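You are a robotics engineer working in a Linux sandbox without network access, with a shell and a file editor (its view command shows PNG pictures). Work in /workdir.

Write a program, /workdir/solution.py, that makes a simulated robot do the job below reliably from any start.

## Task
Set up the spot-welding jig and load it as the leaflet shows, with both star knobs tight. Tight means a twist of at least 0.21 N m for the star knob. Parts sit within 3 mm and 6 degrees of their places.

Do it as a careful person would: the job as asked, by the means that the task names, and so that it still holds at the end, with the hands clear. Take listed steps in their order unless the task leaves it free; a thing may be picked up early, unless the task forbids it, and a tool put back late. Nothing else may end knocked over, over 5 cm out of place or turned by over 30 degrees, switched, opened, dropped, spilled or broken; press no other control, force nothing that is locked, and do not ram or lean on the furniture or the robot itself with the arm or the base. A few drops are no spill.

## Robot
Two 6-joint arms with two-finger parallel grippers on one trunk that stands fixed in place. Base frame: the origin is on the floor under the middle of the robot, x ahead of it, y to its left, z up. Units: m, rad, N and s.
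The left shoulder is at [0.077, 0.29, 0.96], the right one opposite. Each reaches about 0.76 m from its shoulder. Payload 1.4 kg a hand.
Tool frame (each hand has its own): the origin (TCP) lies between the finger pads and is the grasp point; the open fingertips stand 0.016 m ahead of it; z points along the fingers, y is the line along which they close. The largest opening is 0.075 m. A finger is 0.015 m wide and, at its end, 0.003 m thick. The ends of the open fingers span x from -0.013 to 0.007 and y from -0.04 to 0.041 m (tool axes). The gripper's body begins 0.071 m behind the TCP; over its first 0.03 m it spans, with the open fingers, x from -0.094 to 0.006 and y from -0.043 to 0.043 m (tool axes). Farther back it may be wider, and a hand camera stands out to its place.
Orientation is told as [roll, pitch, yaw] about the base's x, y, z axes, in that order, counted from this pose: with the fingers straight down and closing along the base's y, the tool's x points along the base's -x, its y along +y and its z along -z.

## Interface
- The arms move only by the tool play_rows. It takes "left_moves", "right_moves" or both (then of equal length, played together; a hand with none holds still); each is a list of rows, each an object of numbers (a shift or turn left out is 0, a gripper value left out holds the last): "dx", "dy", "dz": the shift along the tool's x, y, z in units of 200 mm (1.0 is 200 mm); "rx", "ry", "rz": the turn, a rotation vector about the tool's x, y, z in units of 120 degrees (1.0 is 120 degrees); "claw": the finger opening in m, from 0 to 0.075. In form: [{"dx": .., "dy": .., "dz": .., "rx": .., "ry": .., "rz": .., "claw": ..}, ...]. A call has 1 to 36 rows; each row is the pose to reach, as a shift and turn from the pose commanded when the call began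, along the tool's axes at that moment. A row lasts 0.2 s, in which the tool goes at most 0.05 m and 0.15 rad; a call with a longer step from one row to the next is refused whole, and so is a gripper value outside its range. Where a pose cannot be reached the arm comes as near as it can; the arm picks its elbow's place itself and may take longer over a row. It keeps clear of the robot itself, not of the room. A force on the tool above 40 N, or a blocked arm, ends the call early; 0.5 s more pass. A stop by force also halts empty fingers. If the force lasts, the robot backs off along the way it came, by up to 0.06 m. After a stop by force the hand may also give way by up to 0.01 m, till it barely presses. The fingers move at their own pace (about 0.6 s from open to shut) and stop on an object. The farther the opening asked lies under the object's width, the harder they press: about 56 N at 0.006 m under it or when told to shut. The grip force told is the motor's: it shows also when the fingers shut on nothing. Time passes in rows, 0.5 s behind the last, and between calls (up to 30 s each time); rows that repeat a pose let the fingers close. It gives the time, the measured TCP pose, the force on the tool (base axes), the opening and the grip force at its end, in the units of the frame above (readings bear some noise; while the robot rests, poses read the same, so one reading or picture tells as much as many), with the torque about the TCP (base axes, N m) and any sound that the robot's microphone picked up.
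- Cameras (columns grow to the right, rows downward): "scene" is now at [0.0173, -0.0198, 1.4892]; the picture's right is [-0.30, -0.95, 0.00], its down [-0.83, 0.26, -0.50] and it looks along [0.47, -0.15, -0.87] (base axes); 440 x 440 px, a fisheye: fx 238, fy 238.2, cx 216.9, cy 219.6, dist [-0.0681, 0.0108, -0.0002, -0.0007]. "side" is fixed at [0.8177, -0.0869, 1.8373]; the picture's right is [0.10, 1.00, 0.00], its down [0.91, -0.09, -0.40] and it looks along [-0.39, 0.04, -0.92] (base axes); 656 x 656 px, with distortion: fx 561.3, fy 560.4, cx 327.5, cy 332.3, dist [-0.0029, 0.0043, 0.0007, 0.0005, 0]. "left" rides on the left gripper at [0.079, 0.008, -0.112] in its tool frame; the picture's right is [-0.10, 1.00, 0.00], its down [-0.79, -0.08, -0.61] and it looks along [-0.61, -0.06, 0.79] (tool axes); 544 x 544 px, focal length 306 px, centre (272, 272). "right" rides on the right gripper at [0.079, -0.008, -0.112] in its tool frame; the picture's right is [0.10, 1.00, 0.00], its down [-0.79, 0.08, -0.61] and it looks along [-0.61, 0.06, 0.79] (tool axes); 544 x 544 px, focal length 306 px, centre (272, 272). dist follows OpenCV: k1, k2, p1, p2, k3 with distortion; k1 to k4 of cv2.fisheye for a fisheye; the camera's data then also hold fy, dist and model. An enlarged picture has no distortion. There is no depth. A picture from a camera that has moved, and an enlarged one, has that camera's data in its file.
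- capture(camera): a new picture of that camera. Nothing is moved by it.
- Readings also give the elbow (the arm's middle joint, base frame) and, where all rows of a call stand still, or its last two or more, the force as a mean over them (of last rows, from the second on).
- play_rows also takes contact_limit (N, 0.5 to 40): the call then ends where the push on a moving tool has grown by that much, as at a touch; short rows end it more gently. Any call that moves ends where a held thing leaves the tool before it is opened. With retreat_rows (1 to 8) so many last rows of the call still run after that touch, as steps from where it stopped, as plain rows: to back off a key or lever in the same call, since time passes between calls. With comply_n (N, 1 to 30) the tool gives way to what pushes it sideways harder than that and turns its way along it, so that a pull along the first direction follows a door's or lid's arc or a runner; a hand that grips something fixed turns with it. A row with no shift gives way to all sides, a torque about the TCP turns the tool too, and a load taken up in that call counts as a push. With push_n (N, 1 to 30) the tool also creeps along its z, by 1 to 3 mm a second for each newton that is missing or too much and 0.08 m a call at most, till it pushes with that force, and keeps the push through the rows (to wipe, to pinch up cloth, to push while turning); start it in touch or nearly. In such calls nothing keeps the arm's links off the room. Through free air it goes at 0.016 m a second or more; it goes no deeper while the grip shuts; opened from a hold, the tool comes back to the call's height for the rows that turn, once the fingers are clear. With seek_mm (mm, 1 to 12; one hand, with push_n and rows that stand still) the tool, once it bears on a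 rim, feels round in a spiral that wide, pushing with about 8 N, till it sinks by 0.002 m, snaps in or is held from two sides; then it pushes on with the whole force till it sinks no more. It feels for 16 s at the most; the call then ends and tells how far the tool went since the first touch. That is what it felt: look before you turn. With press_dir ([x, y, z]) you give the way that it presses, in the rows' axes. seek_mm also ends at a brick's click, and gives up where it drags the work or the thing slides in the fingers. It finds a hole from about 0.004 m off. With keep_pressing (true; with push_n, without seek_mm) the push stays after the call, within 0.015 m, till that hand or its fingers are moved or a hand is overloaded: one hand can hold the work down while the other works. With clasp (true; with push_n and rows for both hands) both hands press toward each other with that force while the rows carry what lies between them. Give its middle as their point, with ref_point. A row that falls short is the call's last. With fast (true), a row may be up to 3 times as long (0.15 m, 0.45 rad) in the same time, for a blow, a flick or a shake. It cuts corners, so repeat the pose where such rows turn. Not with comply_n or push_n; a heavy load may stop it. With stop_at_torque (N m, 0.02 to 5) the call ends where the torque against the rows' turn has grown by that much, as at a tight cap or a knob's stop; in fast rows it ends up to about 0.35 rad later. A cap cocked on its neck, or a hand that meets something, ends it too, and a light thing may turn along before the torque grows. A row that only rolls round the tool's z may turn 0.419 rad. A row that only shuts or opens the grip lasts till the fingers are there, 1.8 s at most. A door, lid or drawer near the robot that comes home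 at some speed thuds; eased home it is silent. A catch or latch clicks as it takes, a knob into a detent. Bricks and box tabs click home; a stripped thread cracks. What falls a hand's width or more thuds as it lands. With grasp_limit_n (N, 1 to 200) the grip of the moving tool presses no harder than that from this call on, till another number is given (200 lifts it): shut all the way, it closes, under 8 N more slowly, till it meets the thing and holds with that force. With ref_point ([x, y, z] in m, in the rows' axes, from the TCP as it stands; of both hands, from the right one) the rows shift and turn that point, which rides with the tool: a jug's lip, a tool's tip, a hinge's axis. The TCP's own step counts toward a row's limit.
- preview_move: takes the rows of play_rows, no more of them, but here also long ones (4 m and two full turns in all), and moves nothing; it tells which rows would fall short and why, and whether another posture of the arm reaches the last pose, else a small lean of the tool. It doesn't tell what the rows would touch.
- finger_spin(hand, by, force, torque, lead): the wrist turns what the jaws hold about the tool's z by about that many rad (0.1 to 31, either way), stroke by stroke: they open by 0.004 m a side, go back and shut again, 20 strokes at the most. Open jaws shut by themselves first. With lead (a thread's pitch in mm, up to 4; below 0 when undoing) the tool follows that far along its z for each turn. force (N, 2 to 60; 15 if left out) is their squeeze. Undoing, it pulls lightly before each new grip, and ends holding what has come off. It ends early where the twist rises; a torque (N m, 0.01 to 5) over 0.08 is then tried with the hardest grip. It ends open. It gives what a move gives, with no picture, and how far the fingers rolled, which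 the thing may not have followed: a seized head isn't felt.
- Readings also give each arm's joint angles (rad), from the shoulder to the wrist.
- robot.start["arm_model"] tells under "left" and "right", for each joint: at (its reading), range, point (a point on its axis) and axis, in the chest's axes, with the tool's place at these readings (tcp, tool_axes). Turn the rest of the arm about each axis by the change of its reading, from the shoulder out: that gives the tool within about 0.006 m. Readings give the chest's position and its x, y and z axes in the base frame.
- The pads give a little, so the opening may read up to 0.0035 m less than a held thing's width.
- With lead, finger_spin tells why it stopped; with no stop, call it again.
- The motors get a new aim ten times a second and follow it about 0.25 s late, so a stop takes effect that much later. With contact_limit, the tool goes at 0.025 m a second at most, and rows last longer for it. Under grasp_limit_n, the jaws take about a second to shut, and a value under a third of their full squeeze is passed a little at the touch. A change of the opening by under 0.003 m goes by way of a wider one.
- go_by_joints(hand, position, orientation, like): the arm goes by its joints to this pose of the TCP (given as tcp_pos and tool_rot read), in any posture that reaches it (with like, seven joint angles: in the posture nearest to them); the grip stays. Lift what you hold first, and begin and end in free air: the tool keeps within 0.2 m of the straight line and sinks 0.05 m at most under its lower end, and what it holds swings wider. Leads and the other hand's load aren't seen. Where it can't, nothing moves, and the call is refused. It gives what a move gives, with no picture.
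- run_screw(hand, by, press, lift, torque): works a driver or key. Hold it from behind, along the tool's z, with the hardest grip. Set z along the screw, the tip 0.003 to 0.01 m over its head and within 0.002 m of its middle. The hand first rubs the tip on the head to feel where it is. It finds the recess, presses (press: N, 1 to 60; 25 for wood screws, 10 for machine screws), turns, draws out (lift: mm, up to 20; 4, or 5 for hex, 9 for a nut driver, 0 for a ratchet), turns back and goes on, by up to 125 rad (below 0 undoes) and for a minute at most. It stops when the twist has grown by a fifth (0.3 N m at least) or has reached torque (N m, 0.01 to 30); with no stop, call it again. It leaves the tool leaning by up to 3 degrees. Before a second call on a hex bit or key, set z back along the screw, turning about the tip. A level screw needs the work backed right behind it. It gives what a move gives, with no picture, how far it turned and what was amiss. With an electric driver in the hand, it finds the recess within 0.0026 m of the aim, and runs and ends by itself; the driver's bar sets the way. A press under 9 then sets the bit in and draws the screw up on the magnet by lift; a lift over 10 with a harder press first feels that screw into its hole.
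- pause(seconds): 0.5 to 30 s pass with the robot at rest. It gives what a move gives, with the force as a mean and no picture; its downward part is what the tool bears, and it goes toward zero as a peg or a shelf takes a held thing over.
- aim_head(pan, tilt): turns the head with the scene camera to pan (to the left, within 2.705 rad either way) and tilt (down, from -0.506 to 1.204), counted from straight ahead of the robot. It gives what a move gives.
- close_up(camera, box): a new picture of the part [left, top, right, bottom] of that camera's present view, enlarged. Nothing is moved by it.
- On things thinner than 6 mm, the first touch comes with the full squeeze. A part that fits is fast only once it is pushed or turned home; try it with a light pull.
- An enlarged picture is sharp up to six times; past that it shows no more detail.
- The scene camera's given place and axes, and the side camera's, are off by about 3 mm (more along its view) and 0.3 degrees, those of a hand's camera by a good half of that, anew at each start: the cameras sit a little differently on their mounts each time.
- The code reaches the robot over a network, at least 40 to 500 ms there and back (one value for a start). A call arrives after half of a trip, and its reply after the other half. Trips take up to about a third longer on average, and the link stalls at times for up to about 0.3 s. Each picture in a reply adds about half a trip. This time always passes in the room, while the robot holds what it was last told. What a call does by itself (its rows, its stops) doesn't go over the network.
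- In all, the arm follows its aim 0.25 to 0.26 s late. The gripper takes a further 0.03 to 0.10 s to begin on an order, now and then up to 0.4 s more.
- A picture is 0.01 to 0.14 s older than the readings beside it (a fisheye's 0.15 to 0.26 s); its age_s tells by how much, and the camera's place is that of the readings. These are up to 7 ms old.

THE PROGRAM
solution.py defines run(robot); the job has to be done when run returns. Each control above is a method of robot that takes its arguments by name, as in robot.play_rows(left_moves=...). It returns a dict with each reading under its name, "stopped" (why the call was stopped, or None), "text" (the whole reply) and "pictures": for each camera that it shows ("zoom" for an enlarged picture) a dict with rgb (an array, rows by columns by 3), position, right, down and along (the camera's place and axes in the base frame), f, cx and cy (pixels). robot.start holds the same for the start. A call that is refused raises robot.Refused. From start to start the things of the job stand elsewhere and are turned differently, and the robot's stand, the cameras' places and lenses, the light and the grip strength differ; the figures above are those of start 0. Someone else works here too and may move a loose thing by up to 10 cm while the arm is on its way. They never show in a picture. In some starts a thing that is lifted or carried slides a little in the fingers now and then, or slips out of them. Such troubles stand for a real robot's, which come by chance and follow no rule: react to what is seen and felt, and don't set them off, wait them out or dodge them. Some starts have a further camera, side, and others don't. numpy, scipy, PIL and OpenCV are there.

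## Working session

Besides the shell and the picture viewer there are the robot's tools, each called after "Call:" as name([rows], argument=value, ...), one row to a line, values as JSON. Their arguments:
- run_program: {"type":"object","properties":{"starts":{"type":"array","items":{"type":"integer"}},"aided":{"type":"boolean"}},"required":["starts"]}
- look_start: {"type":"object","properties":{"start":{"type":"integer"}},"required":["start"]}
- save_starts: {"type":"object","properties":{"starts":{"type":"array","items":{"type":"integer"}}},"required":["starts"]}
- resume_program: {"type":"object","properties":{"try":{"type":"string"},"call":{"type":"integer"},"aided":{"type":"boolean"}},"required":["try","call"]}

Start 0 reads:
time: 0.0
left_tcp_pos: [0.3108, 0.1226, 0.9859]
left_tool_rot: [-0.009, -0.003, 0.002]
left_force: [-0.2, 0.3, 0.2]
left_wrist_torque: [-0.04, 0.01, -0.02]
left_finger_gap: 0.0751
left_finger_force: 0.1
left_joint angles: [0.539, 0.271, 0.0, 1.494, 1.372, 1.566, 0.541]
left_elbow: [0.138, 0.2548, 1.2145]
right_tcp_pos: [0.3053, -0.1439, 0.9887]
right_tool_rot: [0.009, -0.021, 0.002]
right_force: [-0.1, 0.1, 0.2]
right_wrist_torque: [-0.02, -0.04, 0.0]
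right_finger_gap: 0.0749
right_finger_force: 0.1
right_joint angles: [0.497, 0.195, 0.0, 1.573, 1.351, 1.574, 0.494]
right_elbow: [0.1235, -0.2648, 1.2202]
chest position: [-0.0002, -0.0001, 0.96]
chest axes: [[1.0, 0.0, 0.0], [0.0, 1.0, 0.0], [0.0, 0.0, 1.0]]
head pan, tilt: [-0.302, 1.052]
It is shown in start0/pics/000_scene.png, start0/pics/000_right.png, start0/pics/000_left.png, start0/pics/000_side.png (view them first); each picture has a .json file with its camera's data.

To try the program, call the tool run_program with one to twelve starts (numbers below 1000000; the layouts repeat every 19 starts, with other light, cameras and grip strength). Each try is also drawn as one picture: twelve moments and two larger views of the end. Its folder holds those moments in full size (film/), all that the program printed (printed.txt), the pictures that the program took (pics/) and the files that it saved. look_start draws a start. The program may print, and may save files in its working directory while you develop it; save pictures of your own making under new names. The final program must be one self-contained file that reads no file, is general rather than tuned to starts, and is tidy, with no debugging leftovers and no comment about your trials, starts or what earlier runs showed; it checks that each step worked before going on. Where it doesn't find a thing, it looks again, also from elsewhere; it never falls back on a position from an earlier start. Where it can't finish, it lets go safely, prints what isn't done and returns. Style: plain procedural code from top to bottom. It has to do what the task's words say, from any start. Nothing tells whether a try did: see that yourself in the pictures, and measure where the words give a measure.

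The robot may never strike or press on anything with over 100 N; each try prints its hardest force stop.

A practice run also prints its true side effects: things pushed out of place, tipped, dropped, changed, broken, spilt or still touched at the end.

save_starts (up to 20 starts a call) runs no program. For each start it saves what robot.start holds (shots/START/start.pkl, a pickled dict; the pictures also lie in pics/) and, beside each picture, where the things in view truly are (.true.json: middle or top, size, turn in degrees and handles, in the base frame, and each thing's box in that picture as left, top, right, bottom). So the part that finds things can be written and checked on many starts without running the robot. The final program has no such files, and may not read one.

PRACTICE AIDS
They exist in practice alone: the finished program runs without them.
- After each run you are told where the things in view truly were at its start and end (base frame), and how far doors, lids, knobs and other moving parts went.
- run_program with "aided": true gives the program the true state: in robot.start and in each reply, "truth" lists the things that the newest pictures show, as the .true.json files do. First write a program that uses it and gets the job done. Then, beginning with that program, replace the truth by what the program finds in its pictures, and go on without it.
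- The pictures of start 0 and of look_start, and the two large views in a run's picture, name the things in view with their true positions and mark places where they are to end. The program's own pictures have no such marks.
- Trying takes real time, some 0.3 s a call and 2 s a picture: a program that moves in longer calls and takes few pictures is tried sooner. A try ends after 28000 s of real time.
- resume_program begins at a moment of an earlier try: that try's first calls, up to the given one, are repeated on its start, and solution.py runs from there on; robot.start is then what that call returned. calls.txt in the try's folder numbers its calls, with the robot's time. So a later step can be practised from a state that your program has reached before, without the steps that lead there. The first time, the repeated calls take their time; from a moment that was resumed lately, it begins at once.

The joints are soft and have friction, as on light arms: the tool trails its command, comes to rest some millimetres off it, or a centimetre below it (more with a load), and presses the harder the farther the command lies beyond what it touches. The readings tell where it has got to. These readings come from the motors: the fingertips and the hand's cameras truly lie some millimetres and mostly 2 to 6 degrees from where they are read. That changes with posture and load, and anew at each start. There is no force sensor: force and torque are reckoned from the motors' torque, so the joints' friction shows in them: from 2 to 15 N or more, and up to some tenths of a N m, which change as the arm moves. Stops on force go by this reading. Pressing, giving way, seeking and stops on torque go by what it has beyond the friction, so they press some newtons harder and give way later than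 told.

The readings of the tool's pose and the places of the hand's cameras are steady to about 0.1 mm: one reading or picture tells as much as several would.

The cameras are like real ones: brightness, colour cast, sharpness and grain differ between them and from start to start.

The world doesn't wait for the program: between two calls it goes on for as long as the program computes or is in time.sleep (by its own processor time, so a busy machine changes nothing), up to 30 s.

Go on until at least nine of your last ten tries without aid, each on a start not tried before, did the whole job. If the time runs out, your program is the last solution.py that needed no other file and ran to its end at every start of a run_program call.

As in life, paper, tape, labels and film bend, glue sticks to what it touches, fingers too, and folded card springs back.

```bash
cd /workdir; ls -laR . | head -60; nproc; free -g; python3 -c "import cv2, scipy, numpy; print(cv2.__version__, scipy.__version__, numpy.__version__)"; for f in start0/pics/*.json; do echo $f; cat $f; echo; done
```

```text
.:
total 16
drwxr-xr-x  4 agent agent 4096 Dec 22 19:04 .
drwxr-xr-x 22 root  root  4096 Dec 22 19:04 ..
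drwxr-xr-x  2 agent agent 4096 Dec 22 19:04 pics
drwxr-xr-x  3 agent agent 4096 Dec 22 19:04 start0

./pics:
total 8
drwxr-xr-x 2 agent agent 4096 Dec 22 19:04 .
drwxr-xr-x 4 agent agent 4096 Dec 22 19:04 ..

./start0:
total 12
drwxr-xr-x 3 agent agent 4096 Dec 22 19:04 .
drwxr-xr-x 4 agent agent 4096 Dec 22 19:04 ..
drwxr-xr-x 2 agent agent 4096 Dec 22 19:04 pics

./start0/pics:
total 1548
drwxr-xr-x 2 agent agent   4096 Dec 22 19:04 .
drwxr-xr-x 3 agent agent   4096 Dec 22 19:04 ..
-rw-r--r-- 1 agent agent    197 Jan  1  1970 000_left.json
-rw-r--r-- 1 agent agent 389569 Jan  1  1970 000_left.png
-rw-r--r-- 1 agent agent    197 Jan  1  1970 000_right.json
-rw-r--r-- 1 agent agent 347215 Jan  1  1970 000_right.png
-rw-r--r-- 1 agent agent    277 Jan  1  1970 000_scene.json
-rw-r--r-- 1 agent agent 261361 Jan  1  1970 000_scene.png
-rw-r--r-- 1 agent agent    275 Jan  1  1970 000_side.json
-rw-r--r-- 1 agent agent 556072 Jan  1  1970 000_side.png
2
               total        used        free      shared  buff/cache   available
Mem:               3           0           3           0           0           3
Swap:              0           0           0
4.12.0 1.16.1 2.3.5
start0/pics/000_left.json
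{"position": [0.2318, 0.1315, 1.0974], "right": [0.0954, 0.9954, -0.0092], "down": [0.785, -0.0695, 0.6156], "along": [0.6121, -0.0659, -0.788], "f": 305.8, "cx": 272.0, "cy": 272.0, "age_s": 0.05}
start0/pics/000_right.json
{"position": [0.2246, -0.1525, 1.0992], "right": [-0.1003, 0.9949, 0.0042], "down": [0.7729, 0.0753, 0.63], "along": [0.6264, 0.0664, -0.7766], "f": 305.8, "cx": 272.0, "cy": 272.0, "age_s": 0.038}
start0/pics/000_scene.json
{"position": [0.0173, -0.0198, 1.4892], "right": [-0.2978, -0.9546, 0.0], "down": [-0.8293, 0.2587, -0.4953], "along": [0.4728, -0.1475, -0.8687], "f": 238.0, "cx": 216.9, "cy": 219.6, "fy": 238.2, "dist": [-0.0681, 0.0108, -0.0002, -0.0007], "model": "fisheye", "age_s": 0.24}
start0/pics/000_side.json
{"position": [0.8177, -0.0869, 1.8373], "right": [0.0976, 0.9952, 0.0], "down": [0.9138, -0.0897, -0.3961], "along": [-0.3942, 0.0387, -0.9182], "f": 561.3, "cx": 327.5, "cy": 332.3, "fy": 560.4, "dist": [-0.0029, 0.0043, 0.0007, 0.0005, 0], "model": "radial", "age_s": 0.02}
```

View /workdir/start0/pics/000_scene.png

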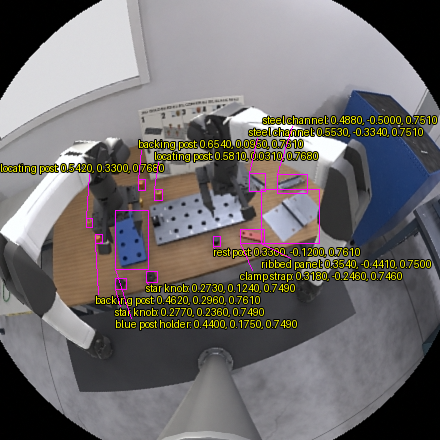

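View /workdir/start0/pics/000_side.png

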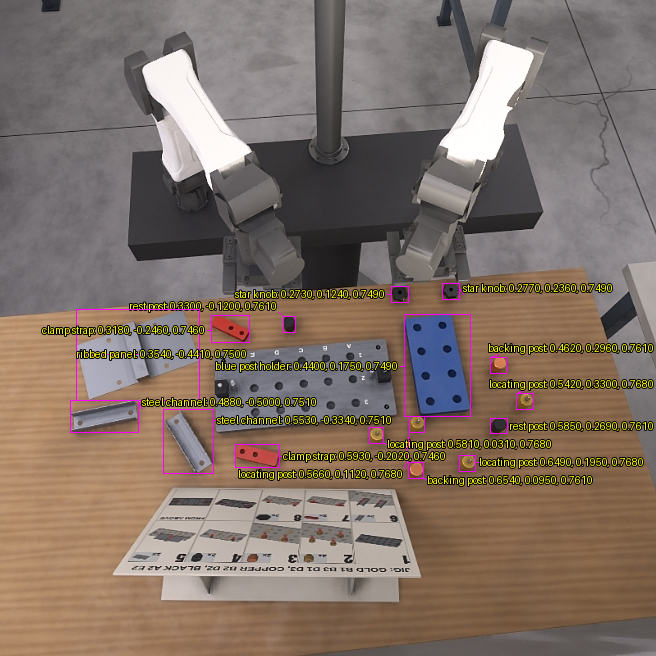

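View /workdir/start0/pics/000_left.png

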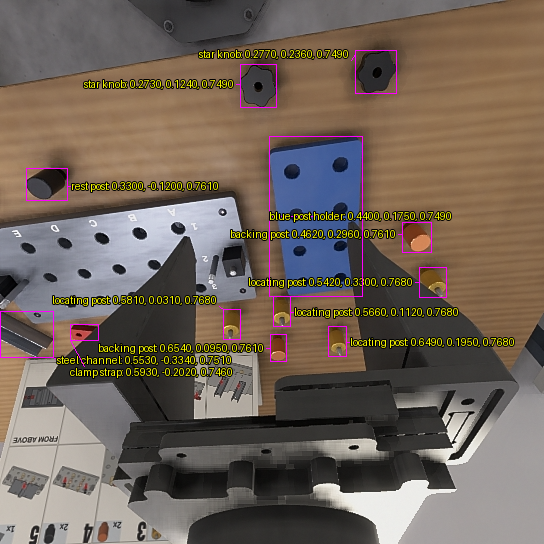

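View /workdir/start0/pics/000_right.png

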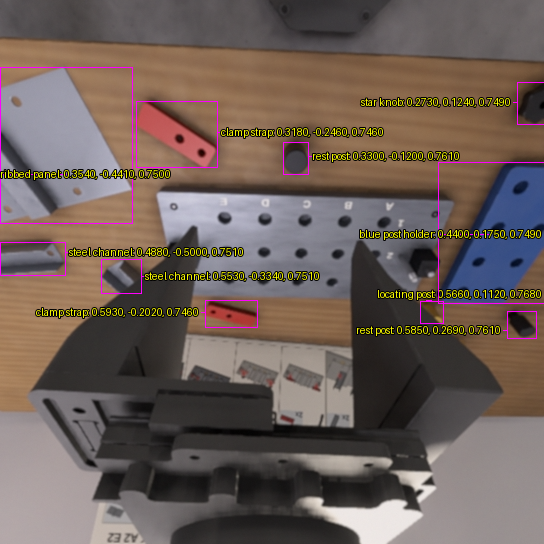

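Call:
save_starts(starts=[0,1,2,3,4,5,6,7,8,9,10,11,12,13,14,15,16,17,18])

```text
shots/0: start.pkl, pics/000_scene.true.json, pics/000_right.true.json, pics/000_left.true.json, pics/000_side.true.json
shots/1: start.pkl, pics/000_scene.true.json, pics/000_right.true.json, pics/000_left.true.json, pics/000_side.true.json
shots/2: start.pkl, pics/000_scene.true.json, pics/000_right.true.json, pics/000_left.true.json, pics/000_side.true.json
shots/3: start.pkl, pics/000_scene.true.json, pics/000_right.true.json, pics/000_left.true.json, pics/000_side.true.json
shots/4: start.pkl, pics/000_scene.true.json, pics/000_right.true.json, pics/000_left.true.json, pics/000_side.true.json
shots/5: start.pkl, pics/000_scene.true.json, pics/000_right.true.json, pics/000_left.true.json, pics/000_side.true.json
shots/6: start.pkl, pics/000_scene.true.json, pics/000_right.true.json, pics/000_left.true.json, pics/000_side.true.json
shots/7: start.pkl, pics/000_scene.true.json, pics/000_right.true.json, pics/000_left.true.json, pics/000_side.true.json
shots/8: start.pkl, pics/000_scene.true.json, pics/000_right.true.json, pics/000_left.true.json, pics/000_side.true.json
shots/9: start.pkl, pics/000_scene.true.json, pics/000_right.true.json, pics/000_left.true.json, pics/000_side.true.json
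shots/10: start.pkl, pics/000_scene.true.json, pics/000_right.true.json, pics/000_left.true.json, pics/000_side.true.json
shots/11: start.pkl, pics/000_scene.true.json, pics/000_right.true.json, pics/000_left.true.json, pics/000_side.true.json
shots/12: start.pkl, pics/000_scene.true.json, pics/000_right.true.json, pics/000_left.true.json, pics/000_side.true.json
shots/13: start.pkl, pics/000_scene.true.json, pics/000_right.true.json, pics/000_left.true.json, pics/000_side.true.json
shots/14: start.pkl, pics/000_scene.true.json, pics/000_right.true.json, pics/000_left.true.json, pics/000_side.true.json
shots/15: start.pkl, pics/000_scene.true.json, pics/000_right.true.json, pics/000_left.true.json, pics/000_side.true.json
shots/16: start.pkl, pics/000_scene.true.json, pics/000_right.true.json, pics/000_left.true.json, pics/000_side.true.json
shots/17: start.pkl, pics/000_scene.true.json, pics/000_right.true.json, pics/000_left.true.json, pics/000_side.true.json
shots/18: start.pkl, pics/000_scene.true.json, pics/000_right.true.json, pics/000_left.true.json, pics/000_side.true.json
```

```bash
cd /workdir; ls -R shots | head -40; cat shots/0/pics/*side*.true.json; python3 -c "
import pickle
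d=pickle.load(open('shots/0/start.pkl','rb'))
for k,v in d.items():
    if k=='pictures':
        for c,p in v.items(): print(c,{a:(b.shape if hasattr(b,'shape') else b) for a,b in p.items()})
    else: print(k,repr(v))
"
```

```text
shots:
0
1
10
11
12
13
14
15
16
17
18
2
3
4
5
6
7
8
9

shots/0:
pics
start.pkl

shots/0/pics:
000_left.json
000_left.png
000_left.true.json
000_right.json
000_right.png
000_right.true.json
000_scene.json
000_scene.png
000_scene.true.json
000_side.json
000_side.png
000_side.true.json

shots/1:
{"time_s": 0.0, "things": [{"name": "locating post", "centre": [0.542, 0.33, 0.768], "size": [0.025, 0.025, 0.056], "yaw": 71.0, "tilt": 0, "foot_top_z": [0.74, 0.796], "box": [516, 393, 533, 409]}, {"name": "locating post", "centre": [0.581, 0.031, 0.768], "size": [0.025, 0.025, 0.056], "yaw": -114.0, "tilt": 0, "foot_top_z": [0.74, 0.796], "box": [369, 427, 383, 443]}, {"name": "locating post", "centre": [0.649, 0.195, 0.768], "size": [0.025, 0.025, 0.056], "yaw": 27.0, "tilt": 0, "foot_top_z": [0.74, 0.796], "box": [459, 455, 475, 471]}, {"name": "locating post", "centre": [0.566, 0.112, 0.768], "size": [0.025, 0.025, 0.056], "yaw": 5.0, "tilt": 0, "foot_top_z": [0.74, 0.796], "box": [409, 416, 424, 432]}, {"name": "rest post", "centre": [0.33, -0.12, 0.761], "size": [0.025, 0.025, 0.042], "yaw": -6.0, "tilt": 0, "foot_top_z": [0.74, 0.782], "box": [283, 316, 295, 332]}, {"name": "rest post", "centre": [0.585, 0.269, 0.761], "size": [0.025, 0.025, 0.042], "yaw": -2.0, "tilt": 0, "foot_top_z": [0.74, 0.782], "box": [490, 418, 507, 433]}, {"name": "backing post", "centre": [0.654, 0.095, 0.761], "size": [0.025, 0.025, 0.042], "yaw": -2.0, "tilt": 0, "foot_top_z": [0.74, 0.782], "box": [408, 462, 423, 478]}, {"name": "backing post", "centre": [0.462, 0.296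, 0.761], "size": [0.025, 0.025, 0.042], "yaw": -140.0, "tilt": 0, "foot_top_z": [0.74, 0.782], "box": [490, 357, 506, 373]}, {"name": "ribbed panel", "centre": [0.354, -0.441, 0.75], "size": [0.232, 0.128, 0.02], "yaw": 106.0, "tilt": 0, "foot_top_z": [0.74, 0.76], "box": [76, 309, 199, 400]}, {"name": "steel channel", "centre": [0.553, -0.334, 0.751], "size": [0.035, 0.124, 0.022], "yaw": -60.0, "tilt": 0, "foot_top_z": [0.74, 0.762], "box": [163, 409, 213, 473]}, {"name": "clamp strap", "centre": [0.593, -0.202, 0.746], "size": [0.082, 0.026, 0.012], "yaw": -109.0, "tilt": 0, "foot_top_z": [0.74, 0.752], "box": [235, 444, 279, 467]}, {"name": "steel channel", "centre": [0.488, -0.5, 0.751], "size": [0.035, 0.124, 0.022], "yaw": -173.0, "tilt": 0, "foot_top_z": [0.74, 0.762], "box": [70, 400, 138, 432]}, {"name": "clamp strap", "centre": [0.318, -0.246, 0.746], "size": [0.082, 0.026, 0.012], "yaw": 58.0, "tilt": 0, "foot_top_z": [0.74, 0.752], "box": [211, 315, 249, 342]}, {"name": "star knob", "centre": [0.273, 0.124, 0.749], "size": [0.033, 0.033, 0.018], "yaw": 157.0, "tilt": 0, "foot_top_z": [0.74, 0.758], "box": [391, 286, 408, 302]}, {"name": "star knob", "centre": [0.277, 0.236, 0.749], "size": [0.033, 0.033, 0.018], "yaw": -179.0, "tilt": 0, "foot_top_z": [0.74, 0.758], "box": [442, 283, 459, 299]}, {"name": "blue post holder", "centre": [0.44, 0.175, 0.749], "size": [0.1, 0.21, 0.018], "yaw": -90.0, "tilt": 0, "foot_top_z": [0.74, 0.758], "box": [404, 314, 470, 416]}]}stopped None
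text 'time: 0.0\nleft_tcp_pos: [0.3108, 0.1226, 0.9859]\nleft_tool_rot: [-0.009, -0.003, 0.002]\nleft_force: [-0.2, 0.3, 0.2]\nleft_wrist_torque: [-0.04, 0.01, -0.02]\nleft_finger_gap: 0.0751\nleft_finger_force: 0.1\nleft_joint angles: [0.539, 0.271, 0.0, 1.494, 1.372, 1.566, 0.541]\nleft_elbow: [0.138, 0.2548, 1.2145]\nright_tcp_pos: [0.3053, -0.1439, 0.9887]\nright_tool_rot: [0.009, -0.021, 0.002]\nright_force: [-0.1, 0.1, 0.2]\nright_wrist_torque: [-0.02, -0.04, 0.0]\nright_finger_gap: 0.0749\nright_finger_force: 0.1\nright_joint angles: [0.497, 0.195, 0.0, 1.573, 1.351, 1.574, 0.494]\nright_elbow: [0.1235, -0.2648, 1.2202]\nchest position: [-0.0002, -0.0001, 0.96]\nchest axes: [[1.0, 0.0, 0.0], [0.0, 1.0, 0.0], [0.0, 0.0, 1.0]]\nhead pan, tilt: [-0.302, 1.052]'
time 0.0
left_tcp_pos [0.3108, 0.1226, 0.9859]
left_tool_rot [-0.009, -0.003, 0.002]
left_force [-0.2, 0.3, 0.2]
left_wrist_torque [-0.04, 0.01, -0.02]
left_finger_gap 0.0751
left_finger_force 0.1
left_joint angles [0.539, 0.271, 0.0, 1.494, 1.372, 1.566, 0.541]
left_elbow [0.138, 0.2548, 1.2145]
right_tcp_pos [0.3053, -0.1439, 0.9887]
right_tool_rot [0.009, -0.021, 0.002]
right_force [-0.1, 0.1, 0.2]
right_wrist_torque [-0.02, -0.04, 0.0]
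right_finger_gap 0.0749
right_finger_force 0.1
right_joint angles [0.497, 0.195, 0.0, 1.573, 1.351, 1.574, 0.494]
right_elbow [0.1235, -0.2648, 1.2202]
chest position [-0.0002, -0.0001, 0.96]
chest axes [[1.0, 0.0, 0.0], [0.0, 1.0, 0.0], [0.0, 0.0, 1.0]]
head pan, tilt [-0.302, 1.052]
scene {'position': (3,), 'right': (3,), 'down': (3,), 'along': (3,), 'f': 238.0, 'cx': 216.9, 'cy': 219.6, 'fy': 238.2, 'dist': (4,), 'model': 'fisheye', 'age_s': 0.24, 'rgb': (440, 440, 3)}
right {'position': (3,), 'right': (3,), 'down': (3,), 'along': (3,), 'f': 305.8, 'cx': 272.0, 'cy': 272.0, 'age_s': 0.038, 'rgb': (544, 544, 3)}
left {'position': (3,), 'right': (3,), 'down': (3,), 'along': (3,), 'f': 305.8, 'cx': 272.0, 'cy': 272.0, 'age_s': 0.05, 'rgb': (544, 544, 3)}
side {'position': (3,), 'right': (3,), 'down': (3,), 'along': (3,), 'f': 561.3, 'cx': 327.5, 'cy': 332.3, 'fy': 560.4, 'dist': (5,), 'model': 'radial', 'age_s': 0.02, 'rgb': (656, 656, 3)}
arm_model {'left': {'at': [0.53896, 0.27035, 0.0, 1.49365, 1.37096, 1.56556, 0.54053], 'range': [[-2.58309, 3.01942], [-1.53589, 2.05949], [0.0, 0.0], [0.03491, 3.05433], [-1.53589, 1.53589], [0.03491, 3.10669], [-2.05949, 2.05949]], 'point': [[0.06, 0.3, -0.0409], [0.0772, 0.2897, 0.0], [0.0772, 0.2897, 0.0], [0.1377, 0.2535, 0.2544], [0.3539, 0.1242, 0.2663], [0.3882, 0.1037, 0.1925], [0.3544, 0.1237, 0.157]], 'axis': [[0.0, 0.0, -1.0], [0.5133, 0.8582, 0.0], [0.0, 0.0, 0.0], [0.5133, 0.8582, 0.0], [0.5133, 0.8582, 0.0], [0.8582, -0.5133, 0.0066], [-0.003, 0.0079, 1.0]], 'slides': [False, False, False, False, False, False, False], 'tcp': [0.3108, 0.1226, 0.0258], 'tool_axes': [[-1.0, -0.0015, -0.003], [-0.0014, 1.0, -0.0079], [0.003, -0.0079, -1.0]]}, 'right': {'at': [0.49672, 0.19513, 0.0, 1.57254, 1.35141, 1.57394, 0.49463], 'range':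 [[-2.58309, 3.01942], [-1.53589, 2.05949], [0.0, 0.0], [0.03491, 3.05433], [-1.53589, 1.53589], [0.03491, 3.10669], [-2.05949, 2.05949]], 'point': [[0.06, -0.3, -0.0409], [0.0776, -0.2904, 0.0], [0.0776, -0.2904, 0.0], [0.1226, -0.2661, 0.259], [0.3441, -0.146, 0.2699], [0.3803, -0.1264, 0.1968], [0.3463, -0.1449, 0.1606]], 'axis': [[0.0, 0.0, 1.0], [-0.4766, 0.8791, 0.0], [0.0, 0.0, 0.0], [-0.4766, 0.8791, 0.0], [-0.4766, 0.8791, 0.0], [-0.8789, -0.4764, -0.0225], [0.0213, 0.008, -0.9997]], 'slides': [False, False, False, False, False, False, False], 'tcp': [0.3051, -0.144, 0.0287], 'tool_axes': [[-0.9998, -0.002, -0.0213], [-0.0022, 1.0, 0.0079], [0.0213, 0.008, -0.9997]]}}
```

```bash
cd /workdir; mkdir -p v; cat > mont.py <<'E'
import sys, cv2, numpy as np
def mont(files, cols, out, scale=1.0, labels=True):
    ims=[cv2.imread(f) if isinstance(f,str) else f for f in files]
    h=max(i.shape[0] for i in ims); w=max(i.shape[1] for i in ims)
    rows=(len(ims)+cols-1)//cols
    M=np.zeros((rows*h,cols*w,3),np.uint8)
    for k,i in enumerate(ims):
        i=i.copy()
        if labels and isinstance(files[k],str): cv2.putText(i,files[k][-28:],(3,14),0,0.5,(0,255,255),1)
        M[k//cols*h:k//cols*h+i.shape[0],k%cols*w:k%cols*w+i.shape[1]]=i
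    if scale!=1: M=cv2.resize(M,None,fx=scale,fy=scale,interpolation=cv2.INTER_AREA if scale<1 else cv2.INTER_CUBIC)
    cv2.imwrite(out,M)
if __name__=='__main__':
    mont(sys.argv[4:],int(sys.argv[2]),sys.argv[1],float(sys.argv[3]))
E
python3 mont.py v/a.png 3 0.9 shots/{1,2,3,4,5,6}/pics/000_side.png
cat > solution.py <<'E'
import numpy as np
def run(robot):
    s=robot.start
    r=robot.close_up(camera="side", box=[110,480,430,600])
    print(r['text'])
    print({k:(v if k!='rgb' else v.shape) for k,v in r['pictures']['zoom'].items()})
    robot.close_up(camera="side", box=[110,450,270,610])
    robot.close_up(camera="side", box=[260,450,420,610])
    robot.close_up(camera="side", box=[200,290,410,500])
    r=robot.play_rows(left_moves=[{'dy':0.2*i} for i in range(1,7)], right_moves=[{'dy':-0.2*i} for i in range(1,7)])
    print(r['text']); print(r['pictures'].keys())
    r=robot.aim_head(pan=0.0,tilt=0.75)
    print(r['text']); print(r['pictures'].keys())
    robot.close_up(camera="scene", box=[160,170,280,290])
    robot.close_up(camera="scene", box=[150,190,220,260])
    robot.close_up(camera="scene", box=[205,190,275,260])
E
```

```text
(no output)
```

Call:
run_program(starts=[0], aided=true)

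```text
start 0: the program ran to its end; ended at 4 s after 9 calls; force stops 0; side effects: none; picture: runs/002_start0/film.png
truly, at the start (base frame, m): locating post middle [0.542, 0.33, 0.768], turned 71.0 degrees; locating post middle [0.581, 0.031, 0.768], turned -114.0 degrees; locating post middle [0.649, 0.195, 0.768], turned 27.0 degrees; locating post middle [0.566, 0.112, 0.768], turned 5.0 degrees; rest post middle [0.33, -0.12, 0.761], turned -6.0 degrees; rest post middle [0.585, 0.269, 0.761], turned -2.0 degrees; backing post middle [0.654, 0.095, 0.761], turned -2.0 degrees; backing post middle [0.462, 0.296, 0.761], turned -140.0 degrees; ribbed panel middle [0.354, -0.441, 0.75], turned 106.0 degrees; steel channel middle [0.553, -0.334, 0.751], turned -60.0 degrees; clamp strap middle [0.593, -0.202, 0.746], turned -109.0 degrees; steel channel middle [0.488, -0.5, 0.751], turned -173.0 degrees; clamp strap middle [0.318, -0.246, 0.746], turned 58.0 degrees; star knob middle [0.273, 0.124, 0.749], turned 157.0 degrees; star knob middle [0.277, 0.236, 0.749], turned -179.0 degrees; blue post holder middle [0.44, 0.175, 0.749], turned -90.0 degrees
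truly, at the end (base frame, m): locating post middle [0.542, 0.33, 0.768], turned 71.0 degrees; locating post middle [0.581, 0.031, 0.768], turned -114.0 degrees; locating post middle [0.649, 0.195, 0.768], turned 27.0 degrees; locating post middle [0.566, 0.112, 0.768], turned 5.0 degrees; rest post middle [0.33, -0.12, 0.761], turned -6.0 degrees; rest post middle [0.585, 0.269, 0.761], turned -2.0 degrees; backing post middle [0.654, 0.095, 0.761], turned -2.0 degrees; backing post middle [0.462, 0.296, 0.761], turned -140.0 degrees; ribbed panel middle [0.354, -0.441, 0.75], turned 106.0 degrees; steel channel middle [0.553, -0.334, 0.751], turned -60.0 degrees; clamp strap middle [0.593, -0.202, 0.746], turned -109.0 degrees; steel channel middle [0.488, -0.5, 0.751], turned -173.0 degrees; clamp strap middle [0.318, -0.246, 0.746], turned 58.0 degrees; star knob middle [0.273, 0.124, 0.749], turned 157.0 degrees; star knob middle [0.277, 0.236, 0.749], turned -179.0 degrees; blue post holder middle [0.44, 0.175, 0.749], turned -90.0 degrees
2.05 times; it has an f, cx and cy of its own
{'position': array([ 0.8177, -0.0869,  1.8373]), 'right': array([0.0976, 0.9952, 0.    ]), 'down': array([ 0.9138, -0.0897, -0.3961]), 'along': array([-0.3942,  0.0387, -0.9182]), 'f': 1150.5, 'cx': 446.0, 'cy': -30.9, 'age_s': 0.043, 'rgb': (656, 656, 3)}
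time: 2.2
left_tcp_pos: [0.3078, 0.3624, 0.9849]
left_tool_rot: [0.0, 0.0, 0.004]
left_force: [-2.0, -0.8, -2.2]
left_wrist_torque: [0.03, 0.01, 0.06]
left_finger_gap: 0.0751
left_finger_force: 0.0
left_joint angles: [-0.211, 0.099, 0.0, 1.702, 1.34, 1.571, -0.208]
left_elbow: [0.1075, 0.3082, 1.2211]
right_tcp_pos: [0.3009, -0.3836, 0.9869]
right_tool_rot: [0.002, -0.018, -0.002]
right_force: [-3.7, 2.8, -1.9]
right_wrist_torque: [-0.04, -0.02, -0.05]
right_finger_gap: 0.0749
right_finger_force: 0.1
right_joint angles: [-0.288, 0.079, 0.0, 1.712, 1.333, 1.566, -0.288]
right_elbow: [0.0969, -0.3127, 1.2242]
left joints allow a turn about the tool's z of: [1.92, -2.443]
right joints allow a turn about the tool's z of: [2.443, -1.745]
chest position: [-0.0002, -0.0001, 0.96]
chest axes: [[1.0, 0.0, 0.0], [0.0, 1.0, 0.0], [0.0, 0.0, 1.0]]
head pan, tilt: [-0.302, 1.052]
dict_keys([])
time: 3.5
left_tcp_pos: [0.3078, 0.3625, 0.985]
left_tool_rot: [0.0, 0.0, 0.006]
left_force: [-1.3, -0.4, -0.9]
left_wrist_torque: [0.03, 0.02, 0.05]
left_finger_gap: 0.0751
left_finger_force: 0.1
left_joint angles: [-0.211, 0.098, 0.0, 1.703, 1.34, 1.571, -0.208]
left_elbow: [0.1075, 0.3082, 1.2211]
right_tcp_pos: [0.3011, -0.3837, 0.9869]
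right_tool_rot: [0.0, -0.018, -0.002]
right_force: [-3.1, 1.3, -0.6]
right_wrist_torque: [-0.08, 0.02, -0.01]
right_finger_gap: 0.0749
right_finger_force: 0.1
right_joint angles: [-0.288, 0.079, 0.0, 1.712, 1.333, 1.566, -0.286]
right_elbow: [0.0969, -0.3127, 1.2242]
chest position: [-0.0002, -0.0001, 0.96]
chest axes: [[1.0, 0.0, 0.0], [0.0, 1.0, 0.0], [0.0, 0.0, 1.0]]
head pan, tilt: [-0.002, 0.752]
dict_keys([])
```

View /workdir/v/a.png

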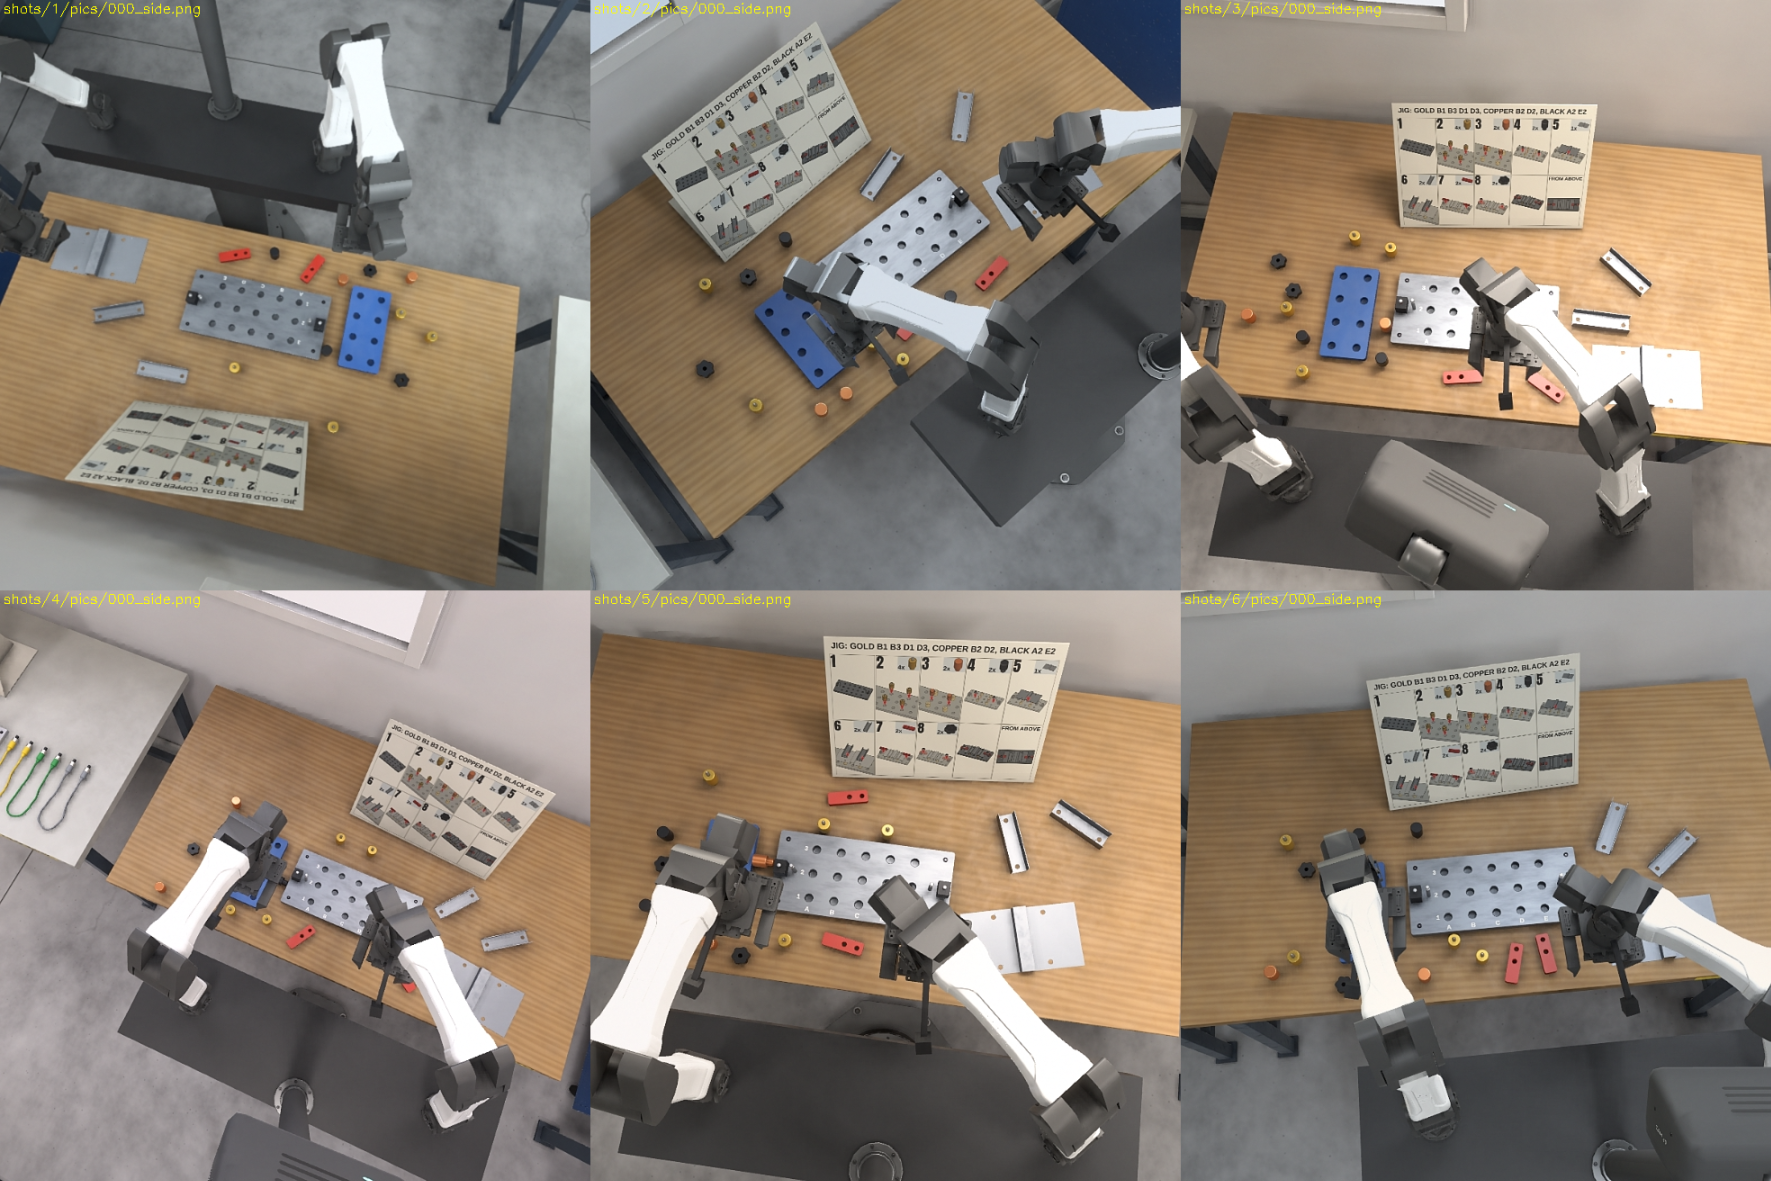

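```bash
cd /workdir; python3 mont.py v/a.png 3 0.9 shots/{7,8,9,10,11,12}/pics/000_side.png;  python3 mont.py v/b.png 3 0.9 shots/{13,14,15,16,17,18}/pics/000_side.png; ls -R runs/002_start0; cat runs/002_start0/calls.txt
```

```text
runs/002_start0:
calls.txt
film
film.png
pics
printed.txt
solution.py

runs/002_start0/film:
00_0s.png
01_0s.png
02_0s.png
03_0s.png
04_0s.png
05_0s.png
06_4s.png
07_4s.png
08_4s.png
09_4s.png
10_4s.png
11_4s.png

runs/002_start0/pics:
000_left.json
000_left.png
000_right.json
000_right.png
000_scene.json
000_scene.png
000_side.json
000_side.png
001_zoom.json
001_zoom.png
002_zoom.json
002_zoom.png
003_zoom.json
003_zoom.png
004_zoom.json
004_zoom.png
007_zoom.json
007_zoom.png
008_zoom.json
008_zoom.png
009_zoom.json
009_zoom.png
1 0.1 s close_up
2 0.2 s close_up
3 0.3 s close_up
4 0.4 s close_up
5 2.2 s play_rows
6 3.5 s aim_head
7 3.5 s close_up
8 3.6 s close_up
9 3.7 s close_up
```

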